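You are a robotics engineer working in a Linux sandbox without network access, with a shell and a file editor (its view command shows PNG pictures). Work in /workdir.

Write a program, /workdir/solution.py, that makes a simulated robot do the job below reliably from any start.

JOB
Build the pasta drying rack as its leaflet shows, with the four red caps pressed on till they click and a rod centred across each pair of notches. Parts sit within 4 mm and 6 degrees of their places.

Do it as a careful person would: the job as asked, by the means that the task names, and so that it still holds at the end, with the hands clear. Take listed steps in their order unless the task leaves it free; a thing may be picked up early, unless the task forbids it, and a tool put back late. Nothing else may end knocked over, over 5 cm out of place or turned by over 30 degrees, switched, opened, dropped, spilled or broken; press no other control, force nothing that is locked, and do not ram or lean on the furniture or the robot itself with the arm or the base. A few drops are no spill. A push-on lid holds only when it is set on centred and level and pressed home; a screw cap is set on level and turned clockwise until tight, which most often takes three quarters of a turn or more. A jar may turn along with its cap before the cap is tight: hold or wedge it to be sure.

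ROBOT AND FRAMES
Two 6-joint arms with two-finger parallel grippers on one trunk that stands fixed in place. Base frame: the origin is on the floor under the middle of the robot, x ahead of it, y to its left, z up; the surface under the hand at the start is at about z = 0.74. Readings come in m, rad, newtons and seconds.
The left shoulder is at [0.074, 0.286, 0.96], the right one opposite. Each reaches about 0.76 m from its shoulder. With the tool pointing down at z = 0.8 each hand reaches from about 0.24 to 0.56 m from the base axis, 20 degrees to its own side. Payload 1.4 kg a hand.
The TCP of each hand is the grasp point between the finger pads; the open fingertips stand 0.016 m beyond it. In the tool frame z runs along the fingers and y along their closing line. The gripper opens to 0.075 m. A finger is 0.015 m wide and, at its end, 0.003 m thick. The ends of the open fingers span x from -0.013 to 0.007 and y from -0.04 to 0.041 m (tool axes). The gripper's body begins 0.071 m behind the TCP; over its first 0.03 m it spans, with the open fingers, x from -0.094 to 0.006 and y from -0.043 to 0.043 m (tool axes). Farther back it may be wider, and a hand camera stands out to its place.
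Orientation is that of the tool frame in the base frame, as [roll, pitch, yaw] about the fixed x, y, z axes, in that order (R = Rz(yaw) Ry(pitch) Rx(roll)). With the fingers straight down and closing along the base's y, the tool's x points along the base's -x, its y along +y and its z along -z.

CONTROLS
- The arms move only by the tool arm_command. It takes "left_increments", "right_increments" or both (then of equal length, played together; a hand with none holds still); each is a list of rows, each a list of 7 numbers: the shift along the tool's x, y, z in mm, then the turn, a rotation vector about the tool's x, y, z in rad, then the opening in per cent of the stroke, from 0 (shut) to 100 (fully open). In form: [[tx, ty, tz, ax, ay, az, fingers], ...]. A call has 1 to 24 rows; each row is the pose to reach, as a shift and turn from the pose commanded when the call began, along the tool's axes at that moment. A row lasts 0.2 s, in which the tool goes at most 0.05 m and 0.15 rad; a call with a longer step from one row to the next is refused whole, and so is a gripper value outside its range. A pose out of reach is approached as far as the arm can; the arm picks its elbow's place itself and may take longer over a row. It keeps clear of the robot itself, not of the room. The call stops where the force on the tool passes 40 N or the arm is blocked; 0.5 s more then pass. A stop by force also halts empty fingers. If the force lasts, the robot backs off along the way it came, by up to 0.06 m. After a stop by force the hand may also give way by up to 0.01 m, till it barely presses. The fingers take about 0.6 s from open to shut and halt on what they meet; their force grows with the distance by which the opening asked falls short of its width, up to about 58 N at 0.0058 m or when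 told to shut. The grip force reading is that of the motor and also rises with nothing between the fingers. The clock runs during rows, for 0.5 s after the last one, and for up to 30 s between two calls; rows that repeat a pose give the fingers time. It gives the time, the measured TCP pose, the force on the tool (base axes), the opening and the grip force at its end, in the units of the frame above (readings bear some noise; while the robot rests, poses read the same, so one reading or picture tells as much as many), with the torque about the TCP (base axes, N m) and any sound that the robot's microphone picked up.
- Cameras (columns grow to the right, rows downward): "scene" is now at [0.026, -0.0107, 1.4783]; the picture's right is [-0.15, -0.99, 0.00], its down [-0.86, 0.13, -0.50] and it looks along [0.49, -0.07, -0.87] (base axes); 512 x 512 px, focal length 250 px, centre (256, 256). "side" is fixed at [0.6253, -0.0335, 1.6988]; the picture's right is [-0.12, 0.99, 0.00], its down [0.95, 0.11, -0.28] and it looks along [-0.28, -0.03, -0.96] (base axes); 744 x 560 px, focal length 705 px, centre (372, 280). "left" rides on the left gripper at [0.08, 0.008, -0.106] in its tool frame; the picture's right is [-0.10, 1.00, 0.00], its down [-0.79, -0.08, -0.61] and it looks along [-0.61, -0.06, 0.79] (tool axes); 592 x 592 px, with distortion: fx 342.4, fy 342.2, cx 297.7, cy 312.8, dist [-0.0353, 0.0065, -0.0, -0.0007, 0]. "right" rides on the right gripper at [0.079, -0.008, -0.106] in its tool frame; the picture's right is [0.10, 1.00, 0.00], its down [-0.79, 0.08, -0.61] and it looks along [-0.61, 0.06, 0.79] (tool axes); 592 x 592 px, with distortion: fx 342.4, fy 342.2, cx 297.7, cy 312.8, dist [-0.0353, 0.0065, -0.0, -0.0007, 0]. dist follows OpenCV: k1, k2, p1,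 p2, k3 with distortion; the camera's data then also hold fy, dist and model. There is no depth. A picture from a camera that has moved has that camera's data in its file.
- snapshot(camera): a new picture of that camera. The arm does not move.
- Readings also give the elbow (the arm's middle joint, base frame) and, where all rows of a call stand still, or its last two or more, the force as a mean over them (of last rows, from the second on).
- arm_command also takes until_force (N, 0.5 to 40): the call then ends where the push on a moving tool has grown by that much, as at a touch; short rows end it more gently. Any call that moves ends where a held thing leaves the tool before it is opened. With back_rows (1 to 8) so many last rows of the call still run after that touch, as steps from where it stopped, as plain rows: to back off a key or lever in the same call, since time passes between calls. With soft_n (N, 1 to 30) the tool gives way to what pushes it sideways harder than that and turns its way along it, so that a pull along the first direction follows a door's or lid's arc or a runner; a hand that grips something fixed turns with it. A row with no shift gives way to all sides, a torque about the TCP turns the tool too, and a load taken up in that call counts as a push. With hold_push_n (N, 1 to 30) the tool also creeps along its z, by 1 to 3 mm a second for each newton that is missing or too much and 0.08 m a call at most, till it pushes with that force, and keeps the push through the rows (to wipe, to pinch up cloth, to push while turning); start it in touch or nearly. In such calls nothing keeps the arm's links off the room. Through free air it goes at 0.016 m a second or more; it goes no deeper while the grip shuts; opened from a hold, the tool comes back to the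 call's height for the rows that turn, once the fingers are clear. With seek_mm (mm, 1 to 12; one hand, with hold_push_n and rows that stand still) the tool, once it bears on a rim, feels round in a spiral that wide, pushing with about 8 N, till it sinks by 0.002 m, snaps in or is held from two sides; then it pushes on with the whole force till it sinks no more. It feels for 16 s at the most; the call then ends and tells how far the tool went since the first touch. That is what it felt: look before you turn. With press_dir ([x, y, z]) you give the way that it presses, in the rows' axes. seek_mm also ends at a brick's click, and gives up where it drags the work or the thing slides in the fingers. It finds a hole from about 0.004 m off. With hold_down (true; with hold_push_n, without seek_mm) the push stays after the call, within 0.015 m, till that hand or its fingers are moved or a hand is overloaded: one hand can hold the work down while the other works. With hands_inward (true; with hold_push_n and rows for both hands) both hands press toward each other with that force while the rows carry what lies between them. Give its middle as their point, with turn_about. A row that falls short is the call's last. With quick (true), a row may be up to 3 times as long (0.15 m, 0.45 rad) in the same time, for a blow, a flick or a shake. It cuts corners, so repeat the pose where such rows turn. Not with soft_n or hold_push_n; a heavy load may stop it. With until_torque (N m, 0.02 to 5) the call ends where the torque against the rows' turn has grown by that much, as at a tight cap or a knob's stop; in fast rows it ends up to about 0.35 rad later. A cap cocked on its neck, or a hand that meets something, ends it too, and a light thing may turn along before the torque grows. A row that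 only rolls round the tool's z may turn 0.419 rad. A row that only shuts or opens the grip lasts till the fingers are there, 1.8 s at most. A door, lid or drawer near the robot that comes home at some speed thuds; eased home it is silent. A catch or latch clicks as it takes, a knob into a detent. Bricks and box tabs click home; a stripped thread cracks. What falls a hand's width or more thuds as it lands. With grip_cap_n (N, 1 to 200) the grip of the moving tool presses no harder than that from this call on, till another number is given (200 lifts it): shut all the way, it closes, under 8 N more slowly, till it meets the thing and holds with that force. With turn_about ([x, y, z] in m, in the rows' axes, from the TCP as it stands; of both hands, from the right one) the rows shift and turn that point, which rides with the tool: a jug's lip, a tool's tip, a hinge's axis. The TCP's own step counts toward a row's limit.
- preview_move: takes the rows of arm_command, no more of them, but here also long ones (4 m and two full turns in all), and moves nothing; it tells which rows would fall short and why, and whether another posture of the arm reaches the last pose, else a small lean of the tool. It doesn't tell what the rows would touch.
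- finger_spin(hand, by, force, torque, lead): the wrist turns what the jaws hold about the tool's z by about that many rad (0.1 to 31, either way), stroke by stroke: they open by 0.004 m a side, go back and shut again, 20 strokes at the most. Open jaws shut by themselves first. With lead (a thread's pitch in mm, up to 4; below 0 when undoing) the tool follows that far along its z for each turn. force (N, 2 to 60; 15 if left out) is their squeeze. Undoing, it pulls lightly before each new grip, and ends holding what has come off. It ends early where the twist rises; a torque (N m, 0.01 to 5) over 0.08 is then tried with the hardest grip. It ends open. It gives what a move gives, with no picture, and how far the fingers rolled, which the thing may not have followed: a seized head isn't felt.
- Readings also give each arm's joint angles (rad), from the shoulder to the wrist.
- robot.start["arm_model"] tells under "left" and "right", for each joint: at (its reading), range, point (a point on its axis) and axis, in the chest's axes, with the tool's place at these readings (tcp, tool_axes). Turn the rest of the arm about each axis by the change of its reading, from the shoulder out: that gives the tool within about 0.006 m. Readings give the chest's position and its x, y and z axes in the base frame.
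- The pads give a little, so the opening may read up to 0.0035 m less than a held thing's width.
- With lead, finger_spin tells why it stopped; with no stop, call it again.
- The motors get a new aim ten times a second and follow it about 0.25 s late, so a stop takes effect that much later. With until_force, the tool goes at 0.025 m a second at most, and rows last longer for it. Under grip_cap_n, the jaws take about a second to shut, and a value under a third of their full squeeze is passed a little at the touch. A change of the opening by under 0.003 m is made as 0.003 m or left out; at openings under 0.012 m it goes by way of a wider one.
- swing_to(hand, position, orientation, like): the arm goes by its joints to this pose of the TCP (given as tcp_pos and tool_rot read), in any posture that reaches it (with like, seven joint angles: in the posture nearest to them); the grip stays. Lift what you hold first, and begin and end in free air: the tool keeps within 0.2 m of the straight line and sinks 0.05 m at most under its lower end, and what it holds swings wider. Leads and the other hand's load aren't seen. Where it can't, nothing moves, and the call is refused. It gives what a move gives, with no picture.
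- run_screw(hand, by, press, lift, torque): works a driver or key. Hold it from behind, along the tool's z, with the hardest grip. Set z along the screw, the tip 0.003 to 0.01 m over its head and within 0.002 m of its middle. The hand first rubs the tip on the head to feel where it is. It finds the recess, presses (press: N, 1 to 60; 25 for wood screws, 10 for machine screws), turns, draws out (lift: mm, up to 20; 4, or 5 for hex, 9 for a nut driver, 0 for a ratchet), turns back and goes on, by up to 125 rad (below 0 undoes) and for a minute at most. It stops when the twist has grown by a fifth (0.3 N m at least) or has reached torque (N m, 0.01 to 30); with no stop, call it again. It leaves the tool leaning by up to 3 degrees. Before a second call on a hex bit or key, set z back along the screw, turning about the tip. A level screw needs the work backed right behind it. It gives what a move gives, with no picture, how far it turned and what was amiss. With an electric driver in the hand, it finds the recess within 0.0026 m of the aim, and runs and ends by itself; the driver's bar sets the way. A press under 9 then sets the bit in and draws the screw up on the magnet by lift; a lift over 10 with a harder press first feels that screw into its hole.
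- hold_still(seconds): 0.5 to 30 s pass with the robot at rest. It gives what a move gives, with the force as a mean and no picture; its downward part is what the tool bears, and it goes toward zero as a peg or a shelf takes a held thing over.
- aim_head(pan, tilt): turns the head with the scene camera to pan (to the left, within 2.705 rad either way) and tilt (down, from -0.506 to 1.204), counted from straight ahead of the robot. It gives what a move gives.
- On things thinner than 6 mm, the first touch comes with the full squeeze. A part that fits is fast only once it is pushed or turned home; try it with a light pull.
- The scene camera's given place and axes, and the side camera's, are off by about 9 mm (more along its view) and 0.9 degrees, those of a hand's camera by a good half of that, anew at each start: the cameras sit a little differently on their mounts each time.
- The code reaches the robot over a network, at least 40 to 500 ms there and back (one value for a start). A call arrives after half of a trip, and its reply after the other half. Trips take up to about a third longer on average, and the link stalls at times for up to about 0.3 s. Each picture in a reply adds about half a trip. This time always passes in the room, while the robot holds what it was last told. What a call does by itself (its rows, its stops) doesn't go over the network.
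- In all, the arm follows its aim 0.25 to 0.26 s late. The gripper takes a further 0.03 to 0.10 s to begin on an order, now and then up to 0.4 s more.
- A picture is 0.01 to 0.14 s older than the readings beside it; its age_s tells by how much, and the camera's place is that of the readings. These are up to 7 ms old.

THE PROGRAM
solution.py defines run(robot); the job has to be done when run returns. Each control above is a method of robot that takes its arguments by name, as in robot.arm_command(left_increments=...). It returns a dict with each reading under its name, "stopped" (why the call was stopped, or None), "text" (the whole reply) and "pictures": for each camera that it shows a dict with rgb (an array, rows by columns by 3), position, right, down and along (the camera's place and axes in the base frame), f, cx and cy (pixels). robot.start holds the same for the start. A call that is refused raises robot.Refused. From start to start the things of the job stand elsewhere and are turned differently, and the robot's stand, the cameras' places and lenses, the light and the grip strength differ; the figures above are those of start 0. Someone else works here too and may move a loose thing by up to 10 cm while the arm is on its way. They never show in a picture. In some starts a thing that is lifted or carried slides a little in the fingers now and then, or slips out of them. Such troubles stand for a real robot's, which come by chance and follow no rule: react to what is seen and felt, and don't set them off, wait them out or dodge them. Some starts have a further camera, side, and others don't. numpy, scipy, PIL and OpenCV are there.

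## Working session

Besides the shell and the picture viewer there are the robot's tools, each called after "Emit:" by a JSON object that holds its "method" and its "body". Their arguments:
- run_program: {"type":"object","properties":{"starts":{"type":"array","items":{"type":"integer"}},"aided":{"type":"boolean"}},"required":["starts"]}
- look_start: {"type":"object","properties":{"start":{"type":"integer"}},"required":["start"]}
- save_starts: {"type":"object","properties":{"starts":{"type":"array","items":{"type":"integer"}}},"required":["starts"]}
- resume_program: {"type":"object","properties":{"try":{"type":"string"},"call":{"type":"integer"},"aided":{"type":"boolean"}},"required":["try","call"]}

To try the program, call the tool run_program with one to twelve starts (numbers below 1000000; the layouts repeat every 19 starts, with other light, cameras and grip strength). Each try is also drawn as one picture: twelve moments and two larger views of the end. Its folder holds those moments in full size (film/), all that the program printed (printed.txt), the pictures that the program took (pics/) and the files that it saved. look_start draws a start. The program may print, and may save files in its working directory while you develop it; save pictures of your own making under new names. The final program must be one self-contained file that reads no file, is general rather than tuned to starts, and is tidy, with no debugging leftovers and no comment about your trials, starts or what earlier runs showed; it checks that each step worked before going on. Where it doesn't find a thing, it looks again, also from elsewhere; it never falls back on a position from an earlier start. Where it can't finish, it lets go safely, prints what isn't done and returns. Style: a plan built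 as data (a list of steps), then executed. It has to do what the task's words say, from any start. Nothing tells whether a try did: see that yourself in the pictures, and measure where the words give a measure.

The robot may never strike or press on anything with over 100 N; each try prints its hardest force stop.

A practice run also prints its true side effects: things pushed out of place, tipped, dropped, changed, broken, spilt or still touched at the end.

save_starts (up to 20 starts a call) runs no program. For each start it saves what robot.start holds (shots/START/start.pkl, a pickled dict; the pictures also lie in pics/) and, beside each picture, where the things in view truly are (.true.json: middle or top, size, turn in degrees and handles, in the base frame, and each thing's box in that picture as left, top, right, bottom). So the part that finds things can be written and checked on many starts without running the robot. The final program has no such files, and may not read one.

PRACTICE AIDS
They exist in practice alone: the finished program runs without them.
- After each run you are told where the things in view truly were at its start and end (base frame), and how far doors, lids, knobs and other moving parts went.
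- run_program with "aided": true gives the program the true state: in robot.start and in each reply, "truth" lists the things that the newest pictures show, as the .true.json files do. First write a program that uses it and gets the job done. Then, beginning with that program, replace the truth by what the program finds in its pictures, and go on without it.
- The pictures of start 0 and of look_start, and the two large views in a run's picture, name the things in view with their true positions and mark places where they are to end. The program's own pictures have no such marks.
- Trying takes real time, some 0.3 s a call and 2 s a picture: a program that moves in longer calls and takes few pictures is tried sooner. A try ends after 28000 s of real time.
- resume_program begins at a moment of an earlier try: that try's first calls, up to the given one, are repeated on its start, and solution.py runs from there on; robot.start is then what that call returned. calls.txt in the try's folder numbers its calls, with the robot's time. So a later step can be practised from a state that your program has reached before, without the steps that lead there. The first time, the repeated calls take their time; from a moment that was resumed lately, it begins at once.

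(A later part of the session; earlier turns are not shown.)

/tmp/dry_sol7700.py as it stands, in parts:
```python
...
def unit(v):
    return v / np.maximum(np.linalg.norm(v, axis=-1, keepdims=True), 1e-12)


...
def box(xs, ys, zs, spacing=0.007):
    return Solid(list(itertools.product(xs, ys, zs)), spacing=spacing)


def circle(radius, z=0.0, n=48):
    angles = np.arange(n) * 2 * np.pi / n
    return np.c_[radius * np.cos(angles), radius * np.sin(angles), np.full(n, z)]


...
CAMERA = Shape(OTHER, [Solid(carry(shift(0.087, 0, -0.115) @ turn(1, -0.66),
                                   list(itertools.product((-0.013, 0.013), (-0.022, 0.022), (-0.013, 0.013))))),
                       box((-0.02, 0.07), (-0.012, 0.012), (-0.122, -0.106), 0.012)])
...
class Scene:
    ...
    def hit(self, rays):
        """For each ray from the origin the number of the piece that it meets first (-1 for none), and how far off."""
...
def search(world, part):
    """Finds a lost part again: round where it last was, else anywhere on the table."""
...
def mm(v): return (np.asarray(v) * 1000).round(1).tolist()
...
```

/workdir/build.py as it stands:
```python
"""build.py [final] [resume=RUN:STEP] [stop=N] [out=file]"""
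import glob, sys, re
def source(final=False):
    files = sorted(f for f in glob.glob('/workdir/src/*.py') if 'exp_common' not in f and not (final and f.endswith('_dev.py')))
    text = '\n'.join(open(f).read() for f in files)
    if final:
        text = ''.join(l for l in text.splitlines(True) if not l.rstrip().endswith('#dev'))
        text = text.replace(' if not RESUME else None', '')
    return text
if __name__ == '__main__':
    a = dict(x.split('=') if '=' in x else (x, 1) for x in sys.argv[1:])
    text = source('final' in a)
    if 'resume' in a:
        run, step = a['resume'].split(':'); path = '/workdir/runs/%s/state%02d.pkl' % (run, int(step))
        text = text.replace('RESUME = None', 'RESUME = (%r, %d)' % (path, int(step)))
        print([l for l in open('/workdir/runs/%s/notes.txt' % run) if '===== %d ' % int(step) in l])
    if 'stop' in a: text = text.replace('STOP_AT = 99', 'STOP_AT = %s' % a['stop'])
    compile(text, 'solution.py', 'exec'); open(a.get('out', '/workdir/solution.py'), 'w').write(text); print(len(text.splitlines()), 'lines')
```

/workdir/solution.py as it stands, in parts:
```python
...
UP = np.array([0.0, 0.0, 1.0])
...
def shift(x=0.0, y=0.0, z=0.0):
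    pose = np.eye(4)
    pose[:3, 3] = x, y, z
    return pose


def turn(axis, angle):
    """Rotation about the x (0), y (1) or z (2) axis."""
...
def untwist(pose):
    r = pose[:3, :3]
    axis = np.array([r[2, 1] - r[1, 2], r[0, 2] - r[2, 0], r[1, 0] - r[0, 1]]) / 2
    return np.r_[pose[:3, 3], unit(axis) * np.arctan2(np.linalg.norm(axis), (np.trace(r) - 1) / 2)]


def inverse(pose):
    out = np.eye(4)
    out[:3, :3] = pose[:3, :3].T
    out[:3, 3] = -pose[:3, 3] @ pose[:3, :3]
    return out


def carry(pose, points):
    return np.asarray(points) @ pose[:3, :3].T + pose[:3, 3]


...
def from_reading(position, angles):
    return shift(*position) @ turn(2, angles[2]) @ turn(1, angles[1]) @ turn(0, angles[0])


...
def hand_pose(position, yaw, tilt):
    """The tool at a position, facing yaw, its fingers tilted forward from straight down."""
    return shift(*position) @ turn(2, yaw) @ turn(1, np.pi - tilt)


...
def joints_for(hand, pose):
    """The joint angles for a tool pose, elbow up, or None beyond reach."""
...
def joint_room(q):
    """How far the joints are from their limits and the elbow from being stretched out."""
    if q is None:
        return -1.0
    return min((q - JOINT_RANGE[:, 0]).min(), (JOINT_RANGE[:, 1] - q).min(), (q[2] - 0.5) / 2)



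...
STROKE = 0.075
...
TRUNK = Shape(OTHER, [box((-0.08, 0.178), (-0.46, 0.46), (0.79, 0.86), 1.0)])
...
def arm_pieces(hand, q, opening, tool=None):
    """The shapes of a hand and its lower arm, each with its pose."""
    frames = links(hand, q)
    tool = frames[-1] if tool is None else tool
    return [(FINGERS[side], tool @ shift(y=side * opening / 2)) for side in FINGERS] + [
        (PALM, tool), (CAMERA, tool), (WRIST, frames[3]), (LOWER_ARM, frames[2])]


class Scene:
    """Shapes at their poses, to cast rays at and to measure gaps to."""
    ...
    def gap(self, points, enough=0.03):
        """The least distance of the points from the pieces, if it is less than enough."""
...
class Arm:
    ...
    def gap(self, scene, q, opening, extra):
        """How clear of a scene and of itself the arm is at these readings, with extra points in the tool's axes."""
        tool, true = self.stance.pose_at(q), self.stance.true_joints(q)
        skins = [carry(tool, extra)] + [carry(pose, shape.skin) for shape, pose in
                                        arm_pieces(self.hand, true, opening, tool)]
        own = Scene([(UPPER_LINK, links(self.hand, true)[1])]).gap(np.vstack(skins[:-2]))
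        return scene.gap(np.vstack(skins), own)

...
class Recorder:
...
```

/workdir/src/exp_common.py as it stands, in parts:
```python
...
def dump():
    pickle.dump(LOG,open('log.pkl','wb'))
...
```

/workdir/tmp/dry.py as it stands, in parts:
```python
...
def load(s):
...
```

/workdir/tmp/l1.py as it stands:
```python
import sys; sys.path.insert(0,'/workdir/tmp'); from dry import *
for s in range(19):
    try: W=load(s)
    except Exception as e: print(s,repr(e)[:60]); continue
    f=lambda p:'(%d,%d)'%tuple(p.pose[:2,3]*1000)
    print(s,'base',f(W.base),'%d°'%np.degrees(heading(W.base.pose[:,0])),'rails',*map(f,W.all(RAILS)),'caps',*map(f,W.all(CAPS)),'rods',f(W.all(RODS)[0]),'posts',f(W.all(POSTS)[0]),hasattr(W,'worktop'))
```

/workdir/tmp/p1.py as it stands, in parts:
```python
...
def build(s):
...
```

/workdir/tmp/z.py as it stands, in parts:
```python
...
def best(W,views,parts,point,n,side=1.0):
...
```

View /workdir/runs/027_start10/film.png

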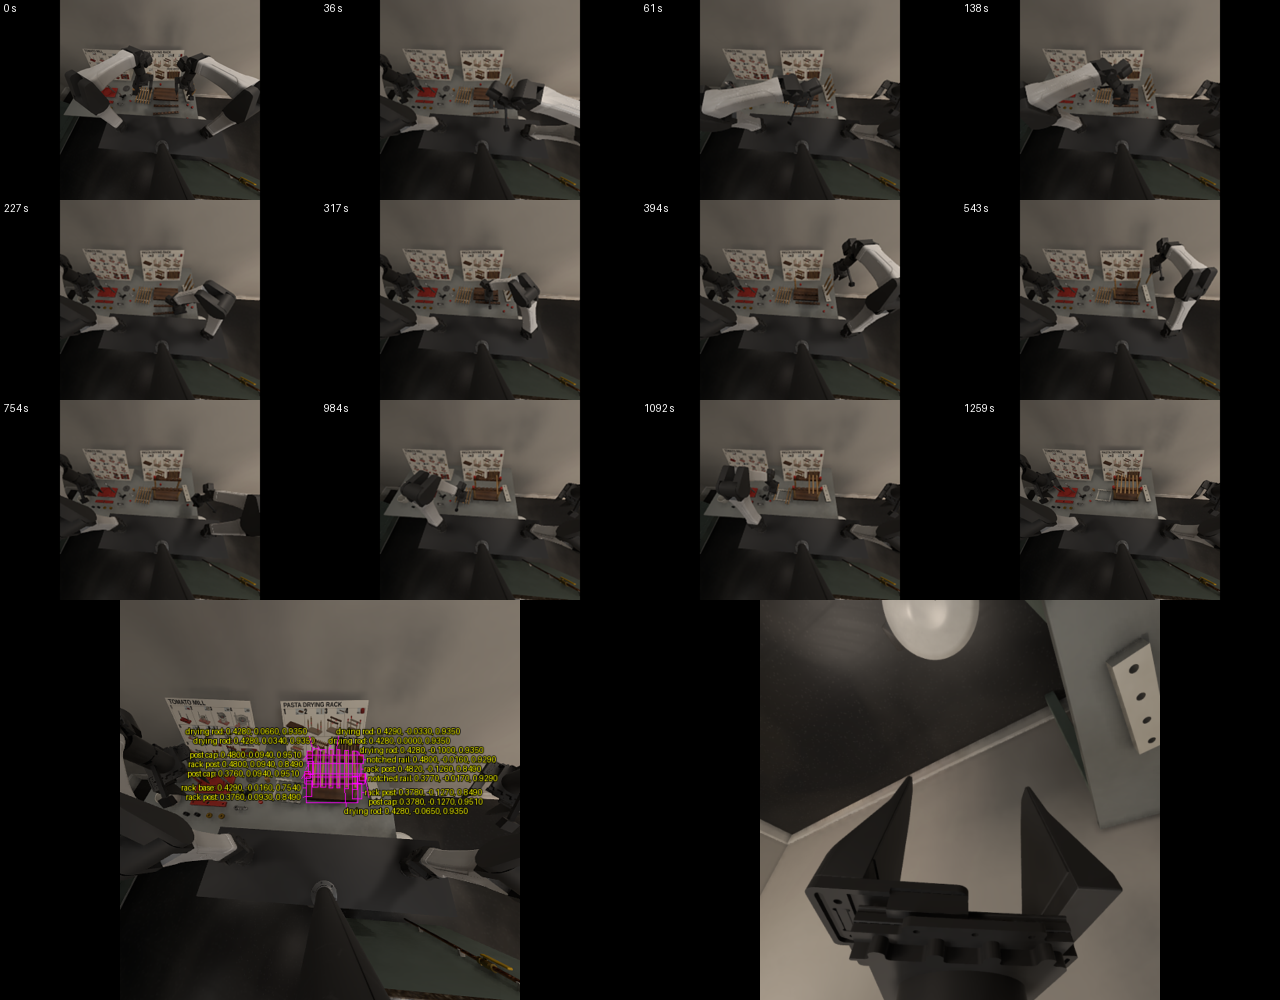

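```bash
cd /workdir; grep -l preview runs/*/calls.txt; grep -l preview runs/*/solution.py; for r in 002_start9 003_start9 004_start0; do echo == $r; head -c 1500 runs/$r/printed.txt; done; cat src/exp_common.py | head -70; python3 - <<'EOF'
import pickle
log=pickle.load(open('/workdir/runs/027_start17/log.pkl','rb'))
for k in (245,246,247): print(k,log[k][0],log[k][2]['text'])
EOF
```

```text
runs/003_start9/calls.txt
runs/003_start9/solution.py
== 002_start9
== 003_start9
swing left [0.38 0.2  0.9 ] err mm [-2.8  0.5  2.8] deg [-0.2511  0.0788 -0.4923] 1.5 0.7866895198822021 [-2.8, 0.9, 0.8] [0.302, 0.433, 0.0, 1.606, 1.103, 1.566, -0.007]
clock: 1.5
left_tcp_pos: [0.3772, 0.2005, 0.9028]
left_tool_rot: [-3.137, 0.0, 2.833]
left_force: [-2.8, 0.9, 0.8]
left_torque: [0.06, 0.06, -0.08]
left_opening: 0.0749
left_gripper_force: 0.1
left_joint angles: [0.302, 0.433, 0.0, 1.606, 1.103, 1.566, -0.007]
left_elbow: [0.1848, 0.2611, 1.1998]
right_tcp_pos: [0.2532, -0.4766, 0.9788]
right_tool_rot: [-3.128, -0.005, 3.138]
right_force: [-0.1, 0.3, -0.6]
right_torque: [0.02, 0.01, 0.01]
right_opening: 0.0749
right_gripper_force: 0.0
right_joint angles: [-0.632, 0.087, 0.0, 1.74, 1.311, 1.585, -0.628]
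right_elbow: [0.094, -0.325, 1.223]
chest position: [-0.0, -0.0001, 0.9599]
chest axes: [[1.0, -0.0001, 0.0], [0.0001, 1.0, 0.0], [0.0, 0.0, 1.0]]
head pan, tilt: [-0.009, 1.093]
snap left None 0.8548686504364014 ['left']
taken
swing left [0.36 0.1  0.83] err mm [ 1.9 -1.7  6.5] deg [-0.7226 -0.4392 -0.3807] 3.1 0.5964410305023193 [-1.6, 1.3, 2.4] [0.567, 0.609, 0.0, 1.604, 0.913, 1.564, 0.159]
snap left None 0.7336881160736084 ['left']
swing left [0.4  0.08 0.82] err mm [ 1.4 -0.6  3.4] deg [ 0.1709 -1.129   0.0224] 5.0 0.7581214904785156 [-7.8, 4.5, 0.0] [0.55, 1.019, 0.0, 0.977, 1.328, 1.553, 0.15]
snap left None 0.8342175483703613 ['left']
swing left [0.44 0.2  0.82] err mm [ 0.5  0.  -3.9] deg [0.0762 0.5105 0.7683] 6.7 0.794330358505249 [5.9, -2.5, -0.1]== 004_start0
import numpy as np, pickle, time
from scipy.spatial.transform import Rotation as Ro
np.set_printoptions(precision=4,suppress=True,linewidth=200)
LOG=[]
def rec(name,args,r):
    d={k:v for k,v in r.items() if k!='pictures'}
    d['pics']={c:{k:v for k,v in p.items() if k!='rgb'} for c,p in r.get('pictures',{}).items()}
    LOG.append((name,args,d))
def call(robot,name,**a):
    t=time.time()
    r=getattr(robot,name)(**a)
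    rec(name,a,r); LOG[-1][2]['wall']=time.time()-t
    return r
def dump():
    pickle.dump(LOG,open('log.pkl','wb'))
def toolR(yaw,tilt,roll=0):
    c,s=np.cos(tilt),np.sin(tilt)
    R=np.array([[-c,0,s],[0,1,0],[-s,0,-c]])
    return Ro.from_euler('z',yaw).as_matrix()@R@Ro.from_euler('z',roll).as_matrix()
def rpy(R): return Ro.from_matrix(R).as_euler('xyz').tolist()
def pose(r,h): return np.array(r[h+'_tcp_pos']),Ro.from_euler('xyz',r[h+'_tool_rot']).as_matrix()
LIM=np.array([[-2.58,3.0],[-1.535,2.059],[0.035,3.054],[-1.535,1.535],[0.035,3.106],[-2.059,2.059]])
def rx(a): c,s=np.cos(a),np.sin(a); return np.array([[1,0,0],[0,c,-s],[0,s,c]])
def ry(a): c,s=np.cos(a),np.sin(a); return np.array([[c,0,s],[0,1,0],[-s,0,c]])
def rz(a): c,s=np.cos(a),np.sin(a); return np.array([[c,-s,0],[s,c,0],[0,0,1]])
FLIP=np.diag([-1.,1,-1])
def fk(h,q):
    sg=1 if h=='right' else -1
    R=rz(sg*q[0]); p=np.array([0.06,-0.3*sg,0.96])+R@[0.02,0,0]
    R=R@ry(q[1]); p=p+R@[0,0,0.264]
    R=R@ry(q[2]-np.pi/2); p=p+R@[0.245,0,0.06]
    R=R@ry(q[3]-np.pi/2); p=p+R@[0,0,-0.074]
    R=R@rx(-sg*(q[4]-np.pi/2))@rz(-sg*q[5])@FLIP
    return p+R@[0.044,0,0.1663],R
def ik(h,p,R):
    sg=1 if h=='right' else -1
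    W=p-R@[0.044,0,0.1663]-[0.06,-0.3*sg,0.96]
    az=np.arctan2(W[1],W[0]); M=rz(-az)@R@FLIP
    pitch,side,roll=Ro.from_matrix(M).as_euler('YXZ')
    r=np.hypot(W[0],W[1])-0.02+0.074*np.sin(pitch); z=W[2]+0.074*np.cos(pitch)
    L1,L2=0.264,np.hypot(0.245,0.06); D=np.hypot(r,z)
    if D>L1+L2-1e-4: return None
    bend=np.arccos((D*D-L1*L1-L2*L2)/(2*L1*L2))
    q1=np.arctan2(r,z)-np.arctan2(L2*np.sin(bend),L1+L2*np.cos(bend))
    q2=bend+np.arctan2(0.06,0.245)
    return np.array([sg*az,q1,q2,pitch-q1-q2+np.pi,np.pi/2-sg*side,-sg*roll])
def margin(q):
    return -1 if q is None else min((q-LIM[:,0]).min(),(LIM[:,1]-q).min())
def joints(r,h): return np.array(r[h+'_joint angles'])[[0,1,3,4,5,6]]
from scipy.spatial.transform import Slerp
CMD={}
def swing(robot,h,p,R):
    r=call(robot,'swing_to',hand=h,position=list(p),orientation=rpy(R)); CMD[h]=(np.array(p,float),R); return r
def rows_to(h,path,op):
    p0,R0=CMD[h]
    return [[*(R0.T@(p-p0)*1000),*Ro.from_matrix(R0.T@R).as_rotvec(),op] for p,R in path]
def line(h,p,R,step=0.04,turn=0.12,nmin=1):
    p0,R0=CMD[h]; w=Ro.from_matrix(R0.T@R).as_rotvec()
    n=int(max(nmin,np.ceil(np.linalg.norm(p-p0)/step),np.ceil(np.linalg.norm(w)/turn)))
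    return [(p0+(p-p0)*k/n,R0@Ro.from_rotvec(w*k/n).as_matrix()) for k in range(1,n+1)]
def move(robot,h,p,R,op=100,step=0.04,nmin=1,**kw):
    path=line(h,np.array(p,float),R,step,nmin=nmin)
    while path:
        part,path=path[:24],path[24:]
        r=call(robot,'arm_command',**{h+'_increments':rows_to(h,part,op)},**kw)
        CMD[h]=part[-1]
        if r['stopped']: print('STOP',r['stopped']); break
    return r
CAMP={'left':np.array([0.08,0.008,-0.106]),'right':np.array([0.079,-0.008,-0.106])}
245 arm_command clock: 376.0
left_tcp_pos: [0.2393, 0.4402, 1.0411]
left_tool_rot: [-3.138, 0.199, -2.494]
left_force: [-0.4, -0.1, 0.4]
left_torque: [0.01, -0.02, 0.03]
left_opening: 0.075
left_gripper_force: 0.2
left_joint angles: [-0.665, -0.154, 0.0, 1.707, 1.391, 1.564, -0.017]
left_elbow: [0.044, 0.2871, 1.221]
right_tcp_pos: [0.2841, -0.0348, 0.7748]
right_tool_rot: [-3.112, 0.218, -3.103]
right_force: [0.9, -1.3, 4.9]
right_torque: [0.04, 0.62, 0.13]
right_opening: 0.0269
right_gripper_force: 0.1
right_joint angles: [0.864, 0.543, 0.0, 1.988, 0.483, 1.751, 0.817]
right_elbow: [0.1608, -0.181, 1.1859]
right joints allow a turn about the tool's z of: [1.222, -2.967]
chest position: [-0.0001, 0.0001, 0.9599]
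chest axes: [[1.0, 0.0, 0.0], [0.0, 1.0, 0.0], [0.0, 0.0, 1.0]]
head pan, tilt: [-0.173, 1.028]
246 arm_command clock: 376.9
left_tcp_pos: [0.2393, 0.4402, 1.0411]
left_tool_rot: [-3.138, 0.199, -2.494]
left_force: [-0.1, 0.9, 0.0]
left_torque: [0.06, -0.01, 0.03]
left_opening: 0.075
left_gripper_force: 0.2
left_joint angles: [-0.665, -0.154, 0.0, 1.707, 1.391, 1.564, -0.017]
left_elbow: [0.044, 0.2871, 1.221]
right_tcp_pos: [0.284, -0.0347, 0.7749]
right_tool_rot: [-3.112, 0.218, -3.103]
right_force: [-0.2, -0.9, 3.8]
right_torque: [-0.04, 0.51, 0.05]
right_opening: 0.0269
right_gripper_force: 0.1
right_joint angles: [0.864, 0.543, 0.0, 1.988, 0.483, 1.751, 0.817]
right_elbow: [0.1608, -0.181, 1.1859]
right hand out of reach, approached as far as the arm can: row 1 (row 1: the arm would meet the robot's body; short by 0.004 m and 0.0 rad)
right joints allow a turn about the tool's z of: [1.222, -2.967]
chest position: [-0.0001, 0.0001, 0.9599]
chest axes: [[1.0, 0.0, 0.0], [0.0, 1.0, 0.0], [0.0, 0.0, 1.0]]
head pan, tilt: [-0.173, 1.028]
247 swing_to clock: 377.8
left_tcp_pos: [0.2393, 0.4402, 1.0411]
left_tool_rot: [-3.138, 0.199, -2.494]
left_force: [0.6, -0.9, 0.0]
left_torque: [0.02, 0.0, -0.02]
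left_opening: 0.075
left_gripper_force: 0.1
left_joint angles: [-0.665, -0.154, 0.0, 1.707, 1.391, 1.564, -0.017]
left_elbow: [0.044, 0.2871, 1.221]
right_tcp_pos: [0.284, -0.0347, 0.7752]
right_tool_rot: [-3.114, 0.218, -3.103]
right_force: [0.9, 0.3, 0.4]
right_torque: [0.03, 0.11, 0.01]
right_opening: 0.0269
right_gripper_force: 0.1
right_joint angles: [0.864, 0.541, 0.0, 1.988, 0.483, 1.749, 0.817]
right_elbow: [0.1608, -0.181, 1.1859]
chest position: [-0.0001, 0.0001, 0.9599]
chest axes: [[1.0, 0.0, 0.0], [0.0, 1.0, 0.0], [0.0, 0.0, 1.0]]
head pan, tilt: [-0.173, 1.028]head: cannot open 'runs/002_start9/printed.txt' for reading: No such file or directory
```

```bash
cd /workdir; export OMP_NUM_THREADS=1 OPENBLAS_NUM_THREADS=1; cat > tmp/probe_tail.py <<'EOF'

def make_probes(seed, n):
    R = np.random.default_rng(seed); T = Scene([(TRUNK, np.eye(4))]); out = []
    while len(out) < n:
        hand = 'right'; opening = R.choice([0.027, 0.04]); want = R.choice(list('ccffpp'))
        p = np.array([R.uniform(0.3, 0.34), R.uniform(-0.42, 0.02), R.uniform(0.70, 0.82)])
        yaw = R.uniform(-2.2, 2.2) if want != 'c' else R.normal(0, 0.5)
        pose = shift(*p) @ turn(1, R.uniform(-0.2, 0.7)) @ hand_pose((0, 0, 0), yaw, R.normal(0, 0.2)); d = np.array([-1.0, 0, 0])
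        if R.random() < 0.25: pose = shift(R.uniform(-0.16, -0.08), 0, 0.17) @ pose; d = -UP
        for s in np.arange(0, 0.25, 0.004):
            q = joints_for(hand, shift(*d * s) @ pose)
            if joint_room(q) < 0.05: break
            g = [T.gap(carry(po, sh.skin)) for sh, po in arm_pieces(hand, q, opening)]
            if min(g) < 0.015:
                rows = [shift(*d * (s + k * 0.002)) @ pose for k in range(22)]
                qs = [joints_for(hand, r) for r in rows]
                if s and 'ffpcwl'[int(np.argmin(g))] == want and min(map(joint_room, qs)) > 0.02: out.append((opening, rows))
                break
    return out

survey_run = run
def run(robot):
    survey_run(robot)
    rec = Recorder.current; last = [l[2] for l in rec.log if 'right_tcp_pos' in l[2]][-1]
    start = from_reading(last['right_tcp_pos'], last['right_tool_rot']); robot.swing_to(hand='right', position=last['right_tcp_pos'], orientation=last['right_tool_rot']); out = []
    for opening, rows in make_probes(int(1e4 * robot.start['right_tcp_pos'][0]), 200):
        path = [shift(0.05, 0, 0.1) @ rows[0], shift(0.02, 0, 0.02) @ rows[0]] + rows
        inc = [(untwist(inverse(start) @ r) * np.repeat([1000, 1], 3)).tolist() + [100 * float(opening) / STROKE] for r in path]
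        try: text = robot.preview_move(right_increments=inc)['text']
        except robot.Refused as e: text = 'REFUSED %s' % e
        out.append((opening, path, text))
    pickle.dump(out, open('probes.pkl', 'wb'))
EOF
python3 build.py stop=1; cat tmp/probe_tail.py >> solution.py; time python3 -c "
exec(open('solution.py').read()); print(len(make_probes(1,20)))"
```

```text
2075 lines
20
real	0m0.766s
user	0m0.705s
sys	0m0.051s
```

Emit:
{"method": "run_program", "body": {"starts": [8,9,18], "aided": true}}

```text
start 8: the program ran to its end; ended at 136 s after 237 calls; force stops 0; side effects: none; picture: runs/028_start8/film.png
truly, at the start (base frame, m): rack base middle [0.507, -0.14, 0.754], turned -87.0 degrees; rack post middle [0.432, -0.315, 0.848], turned -90.0 degrees; rack post middle [0.484, -0.315, 0.848], turned -90.0 degrees; rack post middle [0.536, -0.315, 0.848], turned -90.0 degrees; rack post middle [0.588, -0.315, 0.848], turned -90.0 degrees; notched rail middle [0.405, -0.13, 0.751], turned -90.0 degrees; notched rail middle [0.332, -0.081, 0.751], turned -101.0 degrees; drying rod middle [0.489, 0.176, 0.758], turned -79.0 degrees; drying rod middle [0.495, 0.15, 0.758], turned -79.0 degrees; drying rod middle [0.5, 0.123, 0.758], turned -79.0 degrees; drying rod middle [0.505, 0.097, 0.758], turned -79.0 degrees; drying rod middle [0.51, 0.07, 0.758], turned -79.0 degrees; drying rod middle [0.516, 0.044, 0.758], turned -79.0 degrees; post cap middle [0.332, -0.33, 0.75], turned 142.0 degrees; post cap middle [0.379, -0.302, 0.75], turned 4.0 degrees; post cap middle [0.589, -0.382, 0.75], turned 50.0 degrees
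truly, at the end (base frame, m): rack base middle [0.507, -0.14, 0.754], turned -87.0 degrees; rack post middle [0.432, -0.315, 0.848], turned -90.0 degrees; rack post middle [0.484, -0.315, 0.848], turned -90.0 degrees; rack post middle [0.536, -0.315, 0.848], turned -90.0 degrees; rack post middle [0.588, -0.315, 0.848], turned -90.0 degrees; notched rail middle [0.405, -0.13, 0.751], turned -90.0 degrees; notched rail middle [0.332, -0.081, 0.751], turned -101.0 degrees; drying rod middle [0.489, 0.176, 0.758], turned -79.0 degrees; drying rod middle [0.495, 0.15, 0.758], turned -79.0 degrees; drying rod middle [0.5, 0.123, 0.758], turned -79.0 degrees; drying rod middle [0.505, 0.097, 0.758], turned -79.0 degrees; drying rod middle [0.51, 0.07, 0.758], turned -79.0 degrees; drying rod middle [0.516, 0.044, 0.758], turned -79.0 degrees; post cap middle [0.332, -0.33, 0.75], turned 142.0 degrees; post cap middle [0.379, -0.302, 0.75], turned 4.0 degrees; post cap middle [0.589, -0.382, 0.75], turned 50.0 degrees

start 9: the program ran to its end; ended at 156 s after 237 calls; force stops 0; side effects: none; picture: runs/028_start9/film.png
truly, at the start (base frame, m): rack base middle [0.455, -0.028, 0.754], turned -91.0 degrees; rack post middle [0.4, -0.2, 0.848], turned -91.0 degrees; rack post middle [0.452, -0.201, 0.848], turned -91.0 degrees; rack post middle [0.504, -0.202, 0.848], turned -91.0 degrees; rack post middle [0.556, -0.203, 0.848], turned -91.0 degrees; notched rail middle [0.346, -0.032, 0.751], turned -95.0 degrees; notched rail middle [0.277, -0.026, 0.751], turned -87.0 degrees; drying rod middle [0.526, 0.276, 0.758], turned -102.0 degrees; drying rod middle [0.521, 0.25, 0.758], turned -102.0 degrees; drying rod middle [0.515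, 0.224, 0.758], turned -102.0 degrees; drying rod middle [0.51, 0.197, 0.758], turned -102.0 degrees; drying rod middle [0.504, 0.171, 0.758], turned -102.0 degrees; drying rod middle [0.498, 0.144, 0.758], turned -102.0 degrees; post cap middle [0.381, -0.26, 0.75], turned 171.0 degrees; post cap middle [0.597, -0.269, 0.75], turned -101.0 degrees; post cap middle [0.458, -0.273, 0.75], turned 148.0 degrees
truly, at the end (base frame, m): rack base middle [0.455, -0.028, 0.754], turned -91.0 degrees; rack post middle [0.4, -0.2, 0.848], turned -91.0 degrees; rack post middle [0.452, -0.201, 0.848], turned -91.0 degrees; rack post middle [0.504, -0.202, 0.848], turned -91.0 degrees; rack post middle [0.556, -0.203, 0.848], turned -91.0 degrees; notched rail middle [0.346, -0.032, 0.751], turned -95.0 degrees; notched rail middle [0.277, -0.026, 0.751], turned -87.0 degrees; drying rod middle [0.526, 0.276, 0.758], turned -102.0 degrees; drying rod middle [0.521, 0.25, 0.758], turned -102.0 degrees; drying rod middle [0.515, 0.224, 0.758], turned -102.0 degrees; drying rod middle [0.51, 0.197, 0.758], turned -102.0 degrees; drying rod middle [0.504, 0.171, 0.758], turned -102.0 degrees; drying rod middle [0.498, 0.144, 0.758], turned -102.0 degrees; post cap middle [0.381, -0.26, 0.75], turned 171.0 degrees; post cap middle [0.597, -0.269, 0.75], turned -101.0 degrees; post cap middle [0.458, -0.273, 0.75], turned 148.0 degrees

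start 18: the program ran to its end; ended at 191 s after 237 calls; force stops 0; side effects: none; picture: runs/028_start18/film.png
truly, at the start (base frame, m): rack base middle [0.506, -0.077, 0.754], turned -90.0 degrees; rack post middle [0.367, -0.255, 0.848], turned -93.0 degrees; rack post middle [0.419, -0.257, 0.848], turned -93.0 degrees; rack post middle [0.471, -0.26, 0.848], turned -93.0 degrees; rack post middle [0.523, -0.262, 0.848], turned -93.0 degrees; notched rail middle [0.367, -0.081, 0.751], turned -87.0 degrees; notched rail middle [0.279, -0.084, 0.751], turned -86.0 degrees; drying rod middle [0.516, 0.228, 0.758], turned -100.0 degrees; drying rod middle [0.511, 0.201, 0.758], turned -100.0 degrees; drying rod middle [0.507, 0.174, 0.758], turned -100.0 degrees; drying rod middle [0.502, 0.148, 0.758], turned -100.0 degrees; drying rod middle [0.497, 0.121, 0.758], turned -100.0 degrees; drying rod middle [0.493, 0.095, 0.758], turned -100.0 degrees; post cap middle [0.237, -0.313, 0.75], turned 158.0 degrees; post cap middle [0.32, -0.341, 0.75], turned 125.0 degrees; post cap middle [0.602, -0.119, 0.75], turned 89.0 degrees
truly, at the end (base frame, m): rack base middle [0.506, -0.077, 0.754], turned -90.0 degrees; rack post middle [0.367, -0.255, 0.848], turned -93.0 degrees; rack post middle [0.419, -0.257, 0.848], turned -93.0 degrees; rack post middle [0.471, -0.26, 0.848], turned -93.0 degrees; rack post middle [0.523, -0.262, 0.848], turned -93.0 degrees; notched rail middle [0.367, -0.081, 0.751], turned -87.0 degrees; notched rail middle [0.279, -0.084, 0.751], turned -86.0 degrees; drying rod middle [0.516, 0.228, 0.758], turned -100.0 degrees; drying rod middle [0.511, 0.201, 0.758], turned -100.0 degrees; drying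 rod middle [0.507, 0.174, 0.758], turned -100.0 degrees; drying rod middle [0.502, 0.148, 0.758], turned -100.0 degrees; drying rod middle [0.497, 0.121, 0.758], turned -100.0 degrees; drying rod middle [0.493, 0.095, 0.758], turned -100.0 degrees; post cap middle [0.237, -0.313, 0.75], turned 158.0 degrees; post cap middle [0.32, -0.341, 0.75], turned 125.0 degrees; post cap middle [0.602, -0.119, 0.75], turned 89.0 degrees
```

```bash
cd /workdir; export OMP_NUM_THREADS=1 OPENBLAS_NUM_THREADS=1; python3 - <<'EOF'
import pickle
P=pickle.load(open('runs/028_start8/probes.pkl','rb'))
for o,p,t in P[:8]: print(o,t[:700]); print('--')
EOF
python3 tmp/s.py 028; python3 tmp/l1.py | grep -E '^(8|9|18) '
```

```text
0.04 right hand would fall short: row 11, 12, 13, 14, 15, 16, 17, 18, 19, 20, 21, 22, 23, 24 (row 11: the arm would meet the robot's body; short by 0.004 m and 0.0 rad; no clear posture reaches the last pose from here; it does with the tool turned by [0.087, 0.506, -0.052] rad about the base axes)
--
0.027 right hand would fall short: row 15, 16, 17, 18, 19, 20, 21, 22, 23, 24 (row 15: the arm would meet the robot's body; short by 0.004 m and 0.0 rad; no clear posture reaches the last pose from here; it does with the tool turned by [-0.14, 0.506, -0.035] rad about the base axes)
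--
0.04 every row is in reach
--
0.027 right hand would fall short: row 21, 22, 23, 24 (row 21: the arm would meet the robot's body; short by 0.005 m and 0.0 rad; no clear posture reaches the last pose from here; it does with the tool turned by [-0.227, 0.122, -0.052] rad about the base axes)
--
0.027 every row is in reach
--
0.04 right hand would fall short: row 11, 12, 13, 14, 15, 16, 17, 18, 19, 20, 21, 22, 23, 24 (row 11: the arm would meet the robot's body; short by 0.006 m and 0.0 rad; no clear posture reaches the last pose from here; it does with the tool turned by [-0.192, -0.07, 0.157] rad about the base axes)
--
0.04 right hand would fall short: row 11, 12, 13, 14, 15, 16, 17, 18, 19, 20, 21, 22, 23, 24 (row 11: the arm would meet the robot's body; short by 0.003 m and 0.0 rad; no clear posture reaches the last pose from here)
--
0.027 right hand would fall short: row 9, 10, 11, 12, 13, 14, 15, 16, 17, 18, 19, 20, 21, 22, 23, 24 (row 9: the arm would meet the robot's body; short by 0.003 m and 0.0 rad; no clear posture reaches the last pose from here; it does with the tool turned by [-0.14, 0.489, -0.105] rad about the base axes)
--
028_start8 last 0 t ('57.6', '36.65') pecks {} X {} 
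028_start9 last 0 t ('59.5', '36.8') pecks {} X {} 
028_start18 last 0 t ('67', '36.08') pecks {} X {} 
8 base (510,-138) 3° rails (408,-128) (335,-80) caps (337,-330) (384,-301) (596,-379) (675,-356) rods (517,46) posts (437,-313) True
9 base (457,-25) 0° rails (347,-30) (278,-23) caps (384,-258) (461,-271) (601,-266) (602,-104) rods (500,147) posts (402,-197) True
18 base (507,-79) 0° rails (368,-82) (279,-84) caps (319,-342) (246,-253) (236,-313) (604,-122) rods (495,92) posts (367,-256) True
```

```bash
cd /workdir; export OMP_NUM_THREADS=1 OPENBLAS_NUM_THREADS=1; cat > tmp/q1.py <<'EOF'
import sys,re,pickle; sys.path.insert(0,'/workdir'); import build, numpy as np
G={}; exec(build.source(),G); globals().update(G)
D=[]
for s in (8,9,18):
    for o,path,t in pickle.load(open('runs/028_start%d/probes.pkl'%s,'rb')):
        m=re.search(r"\(row (\d+): (.*?); short by ([\d.]+) m and ([\d.]+)",t); d=unit((path[-1]-path[-2])[:3,3])
        if not m: D.append((s,o,path[-1],d,'free')) if 'every' in t else print(t[:100]); continue
        k=int(m.group(1))
        if 'body' not in m.group(2) or k<=3: D.append((s,o,path[k-1],d,'other%d %s'%(k,m.group(2)))); continue
        D.append((s,o,shift(*-d*float(m.group(3)))@path[k-1],d,'hit'))
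if __name__=='__main__':
    from collections import Counter; print(Counter(x[4] for x in D))
    import matplotlib; matplotlib.use('Agg'); import matplotlib.pyplot as plt
EOF
python3 tmp/q1.py 2>&1 | tail -5; python3 -c "import matplotlib" 
```

```text
Traceback (most recent call last):
  File "/workdir/tmp/q1.py", line 13, in <module>
    import matplotlib; matplotlib.use('Agg'); import matplotlib.pyplot as plt
    ^^^^^^^^^^^^^^^^^
ModuleNotFoundError: No module named 'matplotlib'Traceback (most recent call last):
  File "<string>", line 1, in <module>
    import matplotlib
ModuleNotFoundError: No module named 'matplotlib'
```

```bash
cd /workdir; export OMP_NUM_THREADS=1 OPENBLAS_NUM_THREADS=1; sed -i '$d' tmp/q1.py; cat >> tmp/q1.py <<'EOF'
    T=Scene([(TRUNK,np.eye(4))]); im=np.full((900,1500,3),255,np.uint8); col={'f':(0,0,255),'p':(0,160,0),'c':(255,0,0),'w':(0,0,0),'l':(0,0,0)}
    px=lambda p,o:(int(o+(p[0]-0.1)*4000),int((0.92-p[2])*4000))
    for o in (0,500,1000): cv2.rectangle(im,px((0.1,0,0.86),o),px((0.178,0,0.79),o),(200,200,200),1)
    for s,o,pose,d,res in D:
        if res not in('hit','free'): continue
        q=joints_for('right',pose); best=[]
        for n,(sh,po) in zip('ffpcwl',arm_pieces('right',q,o)):
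            pts=carry(po,sh.skin); pl=TRUNK.planes; g=(pts@pl[:,:3].T+pl[:,3]).max(1); best.append((g.min(),n,pts[g.argmin()],sh.skin[g.argmin()]))
        g,n,p,l=min(best,key=lambda b:b[0]); off={'f':0,'p':500,'c':1000}.get(n,0)
        cv2.circle(im,px(p,off),3,(0,0,255) if p[1]<-0.3 else (0,160,0) if p[1]<-0.15 else (255,0,0),-1 if res=='hit' else 1)
    cv2.imwrite('tmp/m.png',im)
EOF
python3 tmp/q1.py
```

```text
Counter({'hit': 369, 'free': 183, 'other1 joint 4 at its end (1 is at the shoulder)': 35, "other3 the arm would meet the robot's body": 7, 'other1 the arm would meet the other arm': 4, 'other2 the arm would meet the other arm': 2})
```

View /workdir/tmp/m.png

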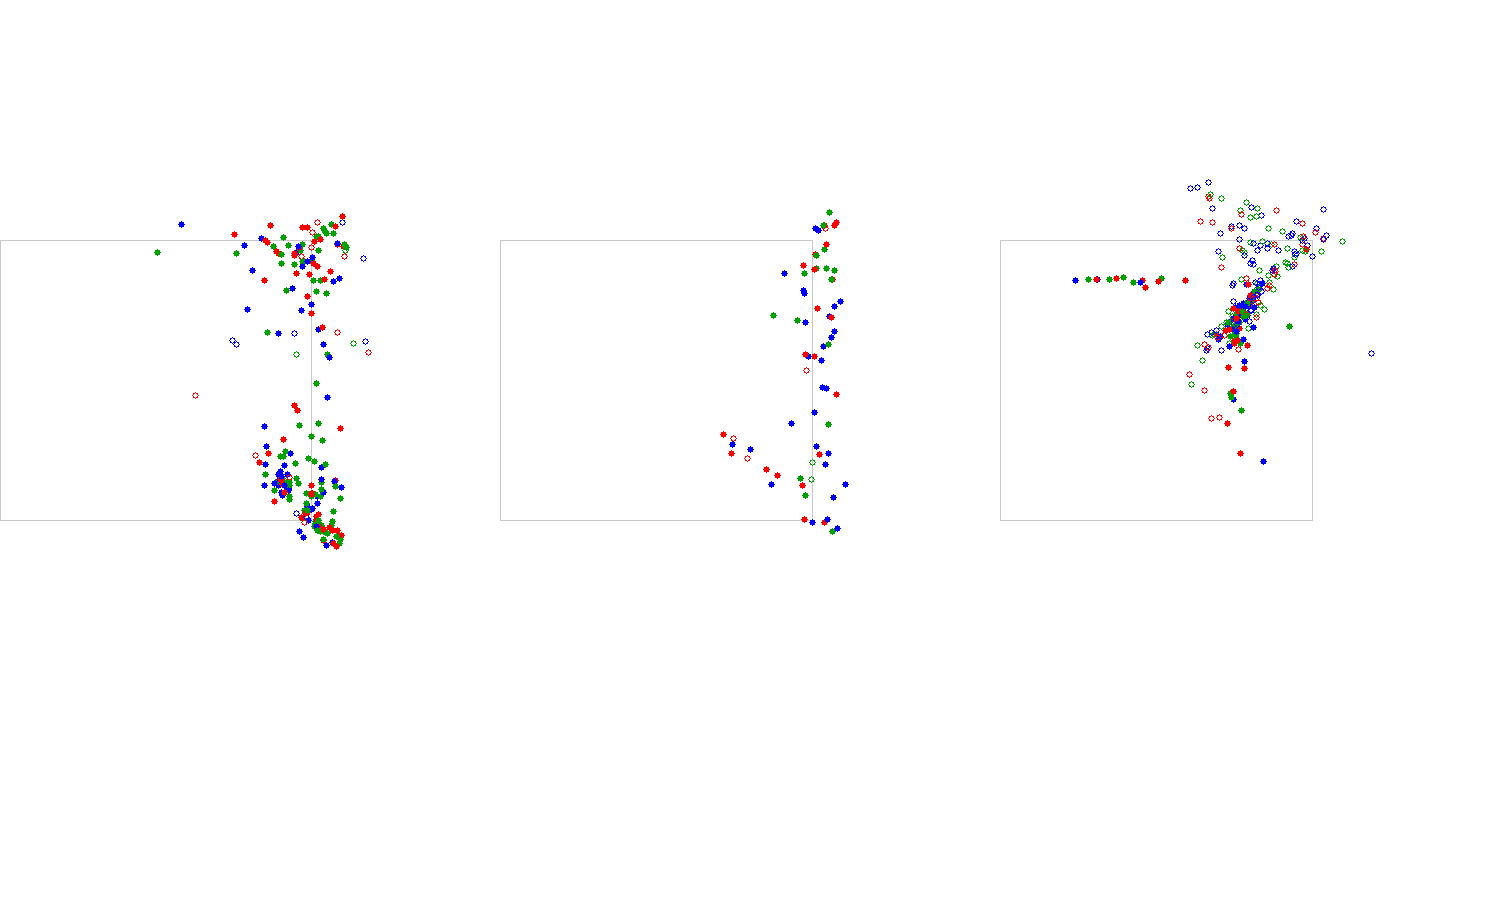

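```bash
cd /workdir; export OMP_NUM_THREADS=1 OPENBLAS_NUM_THREADS=1; cat > tmp/q2.py <<'EOF'
import sys; sys.path.insert(0,'/workdir/tmp'); from q1 import *
from scipy.optimize import least_squares
def sd(p,X,Z0,Z1):
    a=p[:,0]-X; b=np.maximum(p[:,2]-Z1,Z0-p[:,2]); return (np.hypot(np.maximum(a,0),np.maximum(b,0))+np.minimum(np.maximum(a,b),0))
E=[x for x in D if x[4] in('hit','free')]; hit=np.array([x[4]=='hit' for x in E])
def pieces(x,op): return arm_pieces('right',joints_for('right',x[2]),op or x[1])
cube=box((-1,1),(-1,1),(-1,1),0.25).skin
for op in (None,0.075):
    PT=[[carry(po,sh.skin) for sh,po in pieces(x,op)] for x in E]
    def gaps(v):
        cam=carry(shift(*v[3:6])@turn(1,v[9]),cube*v[6:9]); st=CAMERA.solids[1].skin
        return np.array([[sd(np.vstack(p[:2]),*v[:3]).min(),sd(p[2],*v[:3]).min(),sd(carry(x[2],cam),*v[:3]).min()] for x,p in zip(E,PT)])
    def res(v):
        g=gaps(v).min(1); return np.where(hit,g,np.minimum(g,0))*1000
    r=least_squares(res,[0.17,0.79,0.855,0.087,-0.008,-0.115,0.012,0.012,0.012,-0.66],loss='soft_l1',x_scale=[1e-3]*9+[0.05],diff_step=1e-3)
    print(op,r.cost,r.x); g=gaps(r.x); w=g.argmin(1); e=res(r.x)
    for k,n in enumerate(('finger','palm','camera')): print(' ',n,((w==k)&hit).sum(),np.percentile(e[(w==k)&hit],[0,5,25,50,75,95,100]).round(1),'free',e[(w==k)&~hit].min().round(1))
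    for s in (8,9,18): print('  ',s,np.median(e[hit&np.array([x[0]==s for x in E])]).round(1),end='')
    print()
EOF
python3 tmp/q2.py
```

```text
None 1044.06178633316 [ 0.1805  0.8076  0.8596  0.0743 -0.0092 -0.12   -0.0042 -0.0001  0.0139 -0.7043]
  finger 184 [-13.8  -8.9  -3.4  -0.4   3.    8.3  13.3] free -25.6
  palm 84 [-14.9  -7.7  -2.    0.8   3.2   7.9  10.4] free -18.4
  camera 101 [-3.6 -2.3 -0.6  0.2  0.9  2.7  3.9] free -19.4
   8 0.4   9 -0.1   18 0.3
0.075 333.94520698002833 [ 0.1639  0.7937  0.8598  0.0731 -0.0091 -0.1348  0.0291  0.0069  0.0115 -0.7347]
  finger 264 [-16.6  -3.   -0.5   0.1   0.8   2.   13.8] free -23.4
  palm 6 [-9.5 -9.3 -8.6 -6.9 -5.5 -1.9 -0.7] free -8.2
  camera 99 [-2.3 -1.8 -0.3  0.2  0.8  1.6  2.5] free -18.4
   8 0.3   9 -0.1   18 0.1
```

```bash
cd /workdir; export OMP_NUM_THREADS=1 OPENBLAS_NUM_THREADS=1; cat > tmp/q3.py <<'EOF'
exec(open('/workdir/tmp/q2.py').read().split('for op in')[0])
PT=[[carry(po,sh.skin) for sh,po in pieces(x,0.075)] for x in E]
T=(0.164,0.794,0.86)
fg=np.array([min(sd(np.vstack(p[:3]),*T).min(),1) for p in PT])
sel=[k for k in range(len(E)) if fg[k]>0.012]
print(len(sel),hit[sel].sum())
# support function of the camera from the hits: direction of the trunk's nearest face in tool axes
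def cg(v,kind):
    out=[]
    for k in sel:
        if kind=='box': g=sd(carry(E[k][2]@shift(*v[:3])@turn(1,v[6]),cube*v[3:6]),*T).min()
        if kind=='sph': g=sd(carry(E[k][2],v[None,:3]),*T).min()-v[3]
        if kind=='cap': g=sd(carry(E[k][2],np.linspace([-0.02,v[1],v[4]],v[:3],30)),*T).min()-v[3]
        out.append(g if hit[k] else min(g+0.003,0))
    return np.array(out)*1000
for kind,v0 in (('box',[0.085,-0.008,-0.115,0.012,0.012,0.012,-0.66]),('box',[0.085,-0.008,-0.115,0.012,0.012,0.012,0.01]),('sph',[0.085,-0.008,-0.115,0.015]),('cap',[0.085,-0.008,-0.115,0.015,-0.11])):
    r=least_squares(cg,v0,args=(kind,),loss='soft_l1',diff_step=1e-3); e=cg(r.x,kind); print(kind,round(r.cost,1),r.x,np.percentile(e[hit[sel]],[0,5,25,50,75,95,100]).round(1),np.sort(e[~hit[sel]])[:6].round(1))
e=np.where(hit,fg,np.minimum(fg+0.003,0))*1000
for k in range(len(E)):
    if k not in sel and (e[k]<-3 or 3.5<e[k]<8):
        g=[sd(p,*T) for p in PT[k][:3]]; j=int(np.argmin([x.min() for x in g])); print(E[k][4],round(e[k]),'ffp'[j],mm(PT[k][j][g[j].argmin()].round(3)),mm(pieces(E[k],0.075)[j][0].skin[g[j].argmin()].round(3)))
EOF
python3 tmp/q3.py
```

```text
242 98
box 74.8 [ 0.093  -0.007  -0.117  -0.0025  0.0093  0.0111 -0.6804] [-2.1 -1.7 -0.6  0.   0.5  1.3 46.8] [-0.6 -0.4 -0.2 -0.   0.   0. ]
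box 74.0 [ 0.0765 -0.0068 -0.1307  0.024   0.0094  0.0109 -0.7126] [-2.  -1.6 -0.5  0.   0.6  1.2 46.7] [-0.4 -0.3 -0.1 -0.   0.   0. ]
sph 94.8 [ 0.0793 -0.0074 -0.1296  0.023 ] [-2.5 -2.3 -0.8  0.1  0.9  1.9 44.3] [-3.9 -2.2 -1.5 -1.5 -0.4 -0.4]
cap 98.6 [ 0.083  -0.0084 -0.1289  0.0195 -0.1105] [-5.9 -2.4 -0.9  0.1  0.9  2.4 30.6] [-2.1 -2.  -1.6 -0.5  0.   0. ]
hit -4 f [160.0, -30.0, 855.0] [-69.0, 18.0, -37.0]
free -20 f [141.0, -453.0, 820.0] [7.0, -6.0, -5.0]
hit -4 f [160.0, -318.0, 828.0] [-94.0, -21.0, -42.0]
hit -7 f [157.0, -444.0, 818.0] [-94.0, -21.0, -42.0]
hit -3 f [161.0, -204.0, 856.0] [-69.0, 18.0, -37.0]
hit -10 p [154.0, -345.0, 805.0] [-100.0, -43.0, -95.0]
hit 4 f [167.0, -156.0, 791.0] [7.0, -26.0, -68.0]
hit -3 f [161.0, -180.0, 857.0] [-78.0, 19.0, -38.0]
hit -4 f [160.0, -385.0, 827.0] [-94.0, -21.0, -42.0]
hit -6 f [157.0, -431.0, 854.0] [-78.0, -19.0, -38.0]
hit -8 p [156.0, -390.0, 811.0] [-100.0, -43.0, -95.0]
free -4 p [157.0, -548.0, 847.0] [-44.0, -31.0, -200.0]
free -5 p [155.0, -19.0, 802.0] [-100.0, 36.0, -95.0]
hit -5 p [158.0, -103.0, 799.0] [-82.0, 43.0, -95.0]
hit -3 f [161.0, -169.0, 853.0] [-78.0, 19.0, -38.0]
hit 4 f [165.0, -320.0, 864.0] [7.0, 0.0, 16.0]
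hit -5 f [159.0, -37.0, 811.0] [-94.0, 21.0, -42.0]
hit -6 f [158.0, -3.0, 854.0] [-86.0, 20.0, -40.0]
hit -8 p [153.0, -37.0, 802.0] [-100.0, 43.0, -95.0]
hit -6 f [158.0, -336.0, 852.0] [-94.0, -21.0, -42.0]
hit -10 f [154.0, -479.0, 824.0] [-94.0, -26.0, -68.0]
hit -6 f [158.0, -410.0, 853.0] [-94.0, -21.0, -42.0]
hit -6 p [158.0, 30.0, 809.0] [-100.0, 43.0, -95.0]
hit -17 f [147.0, -468.0, 812.0] [-94.0, -26.0, -68.0]
```

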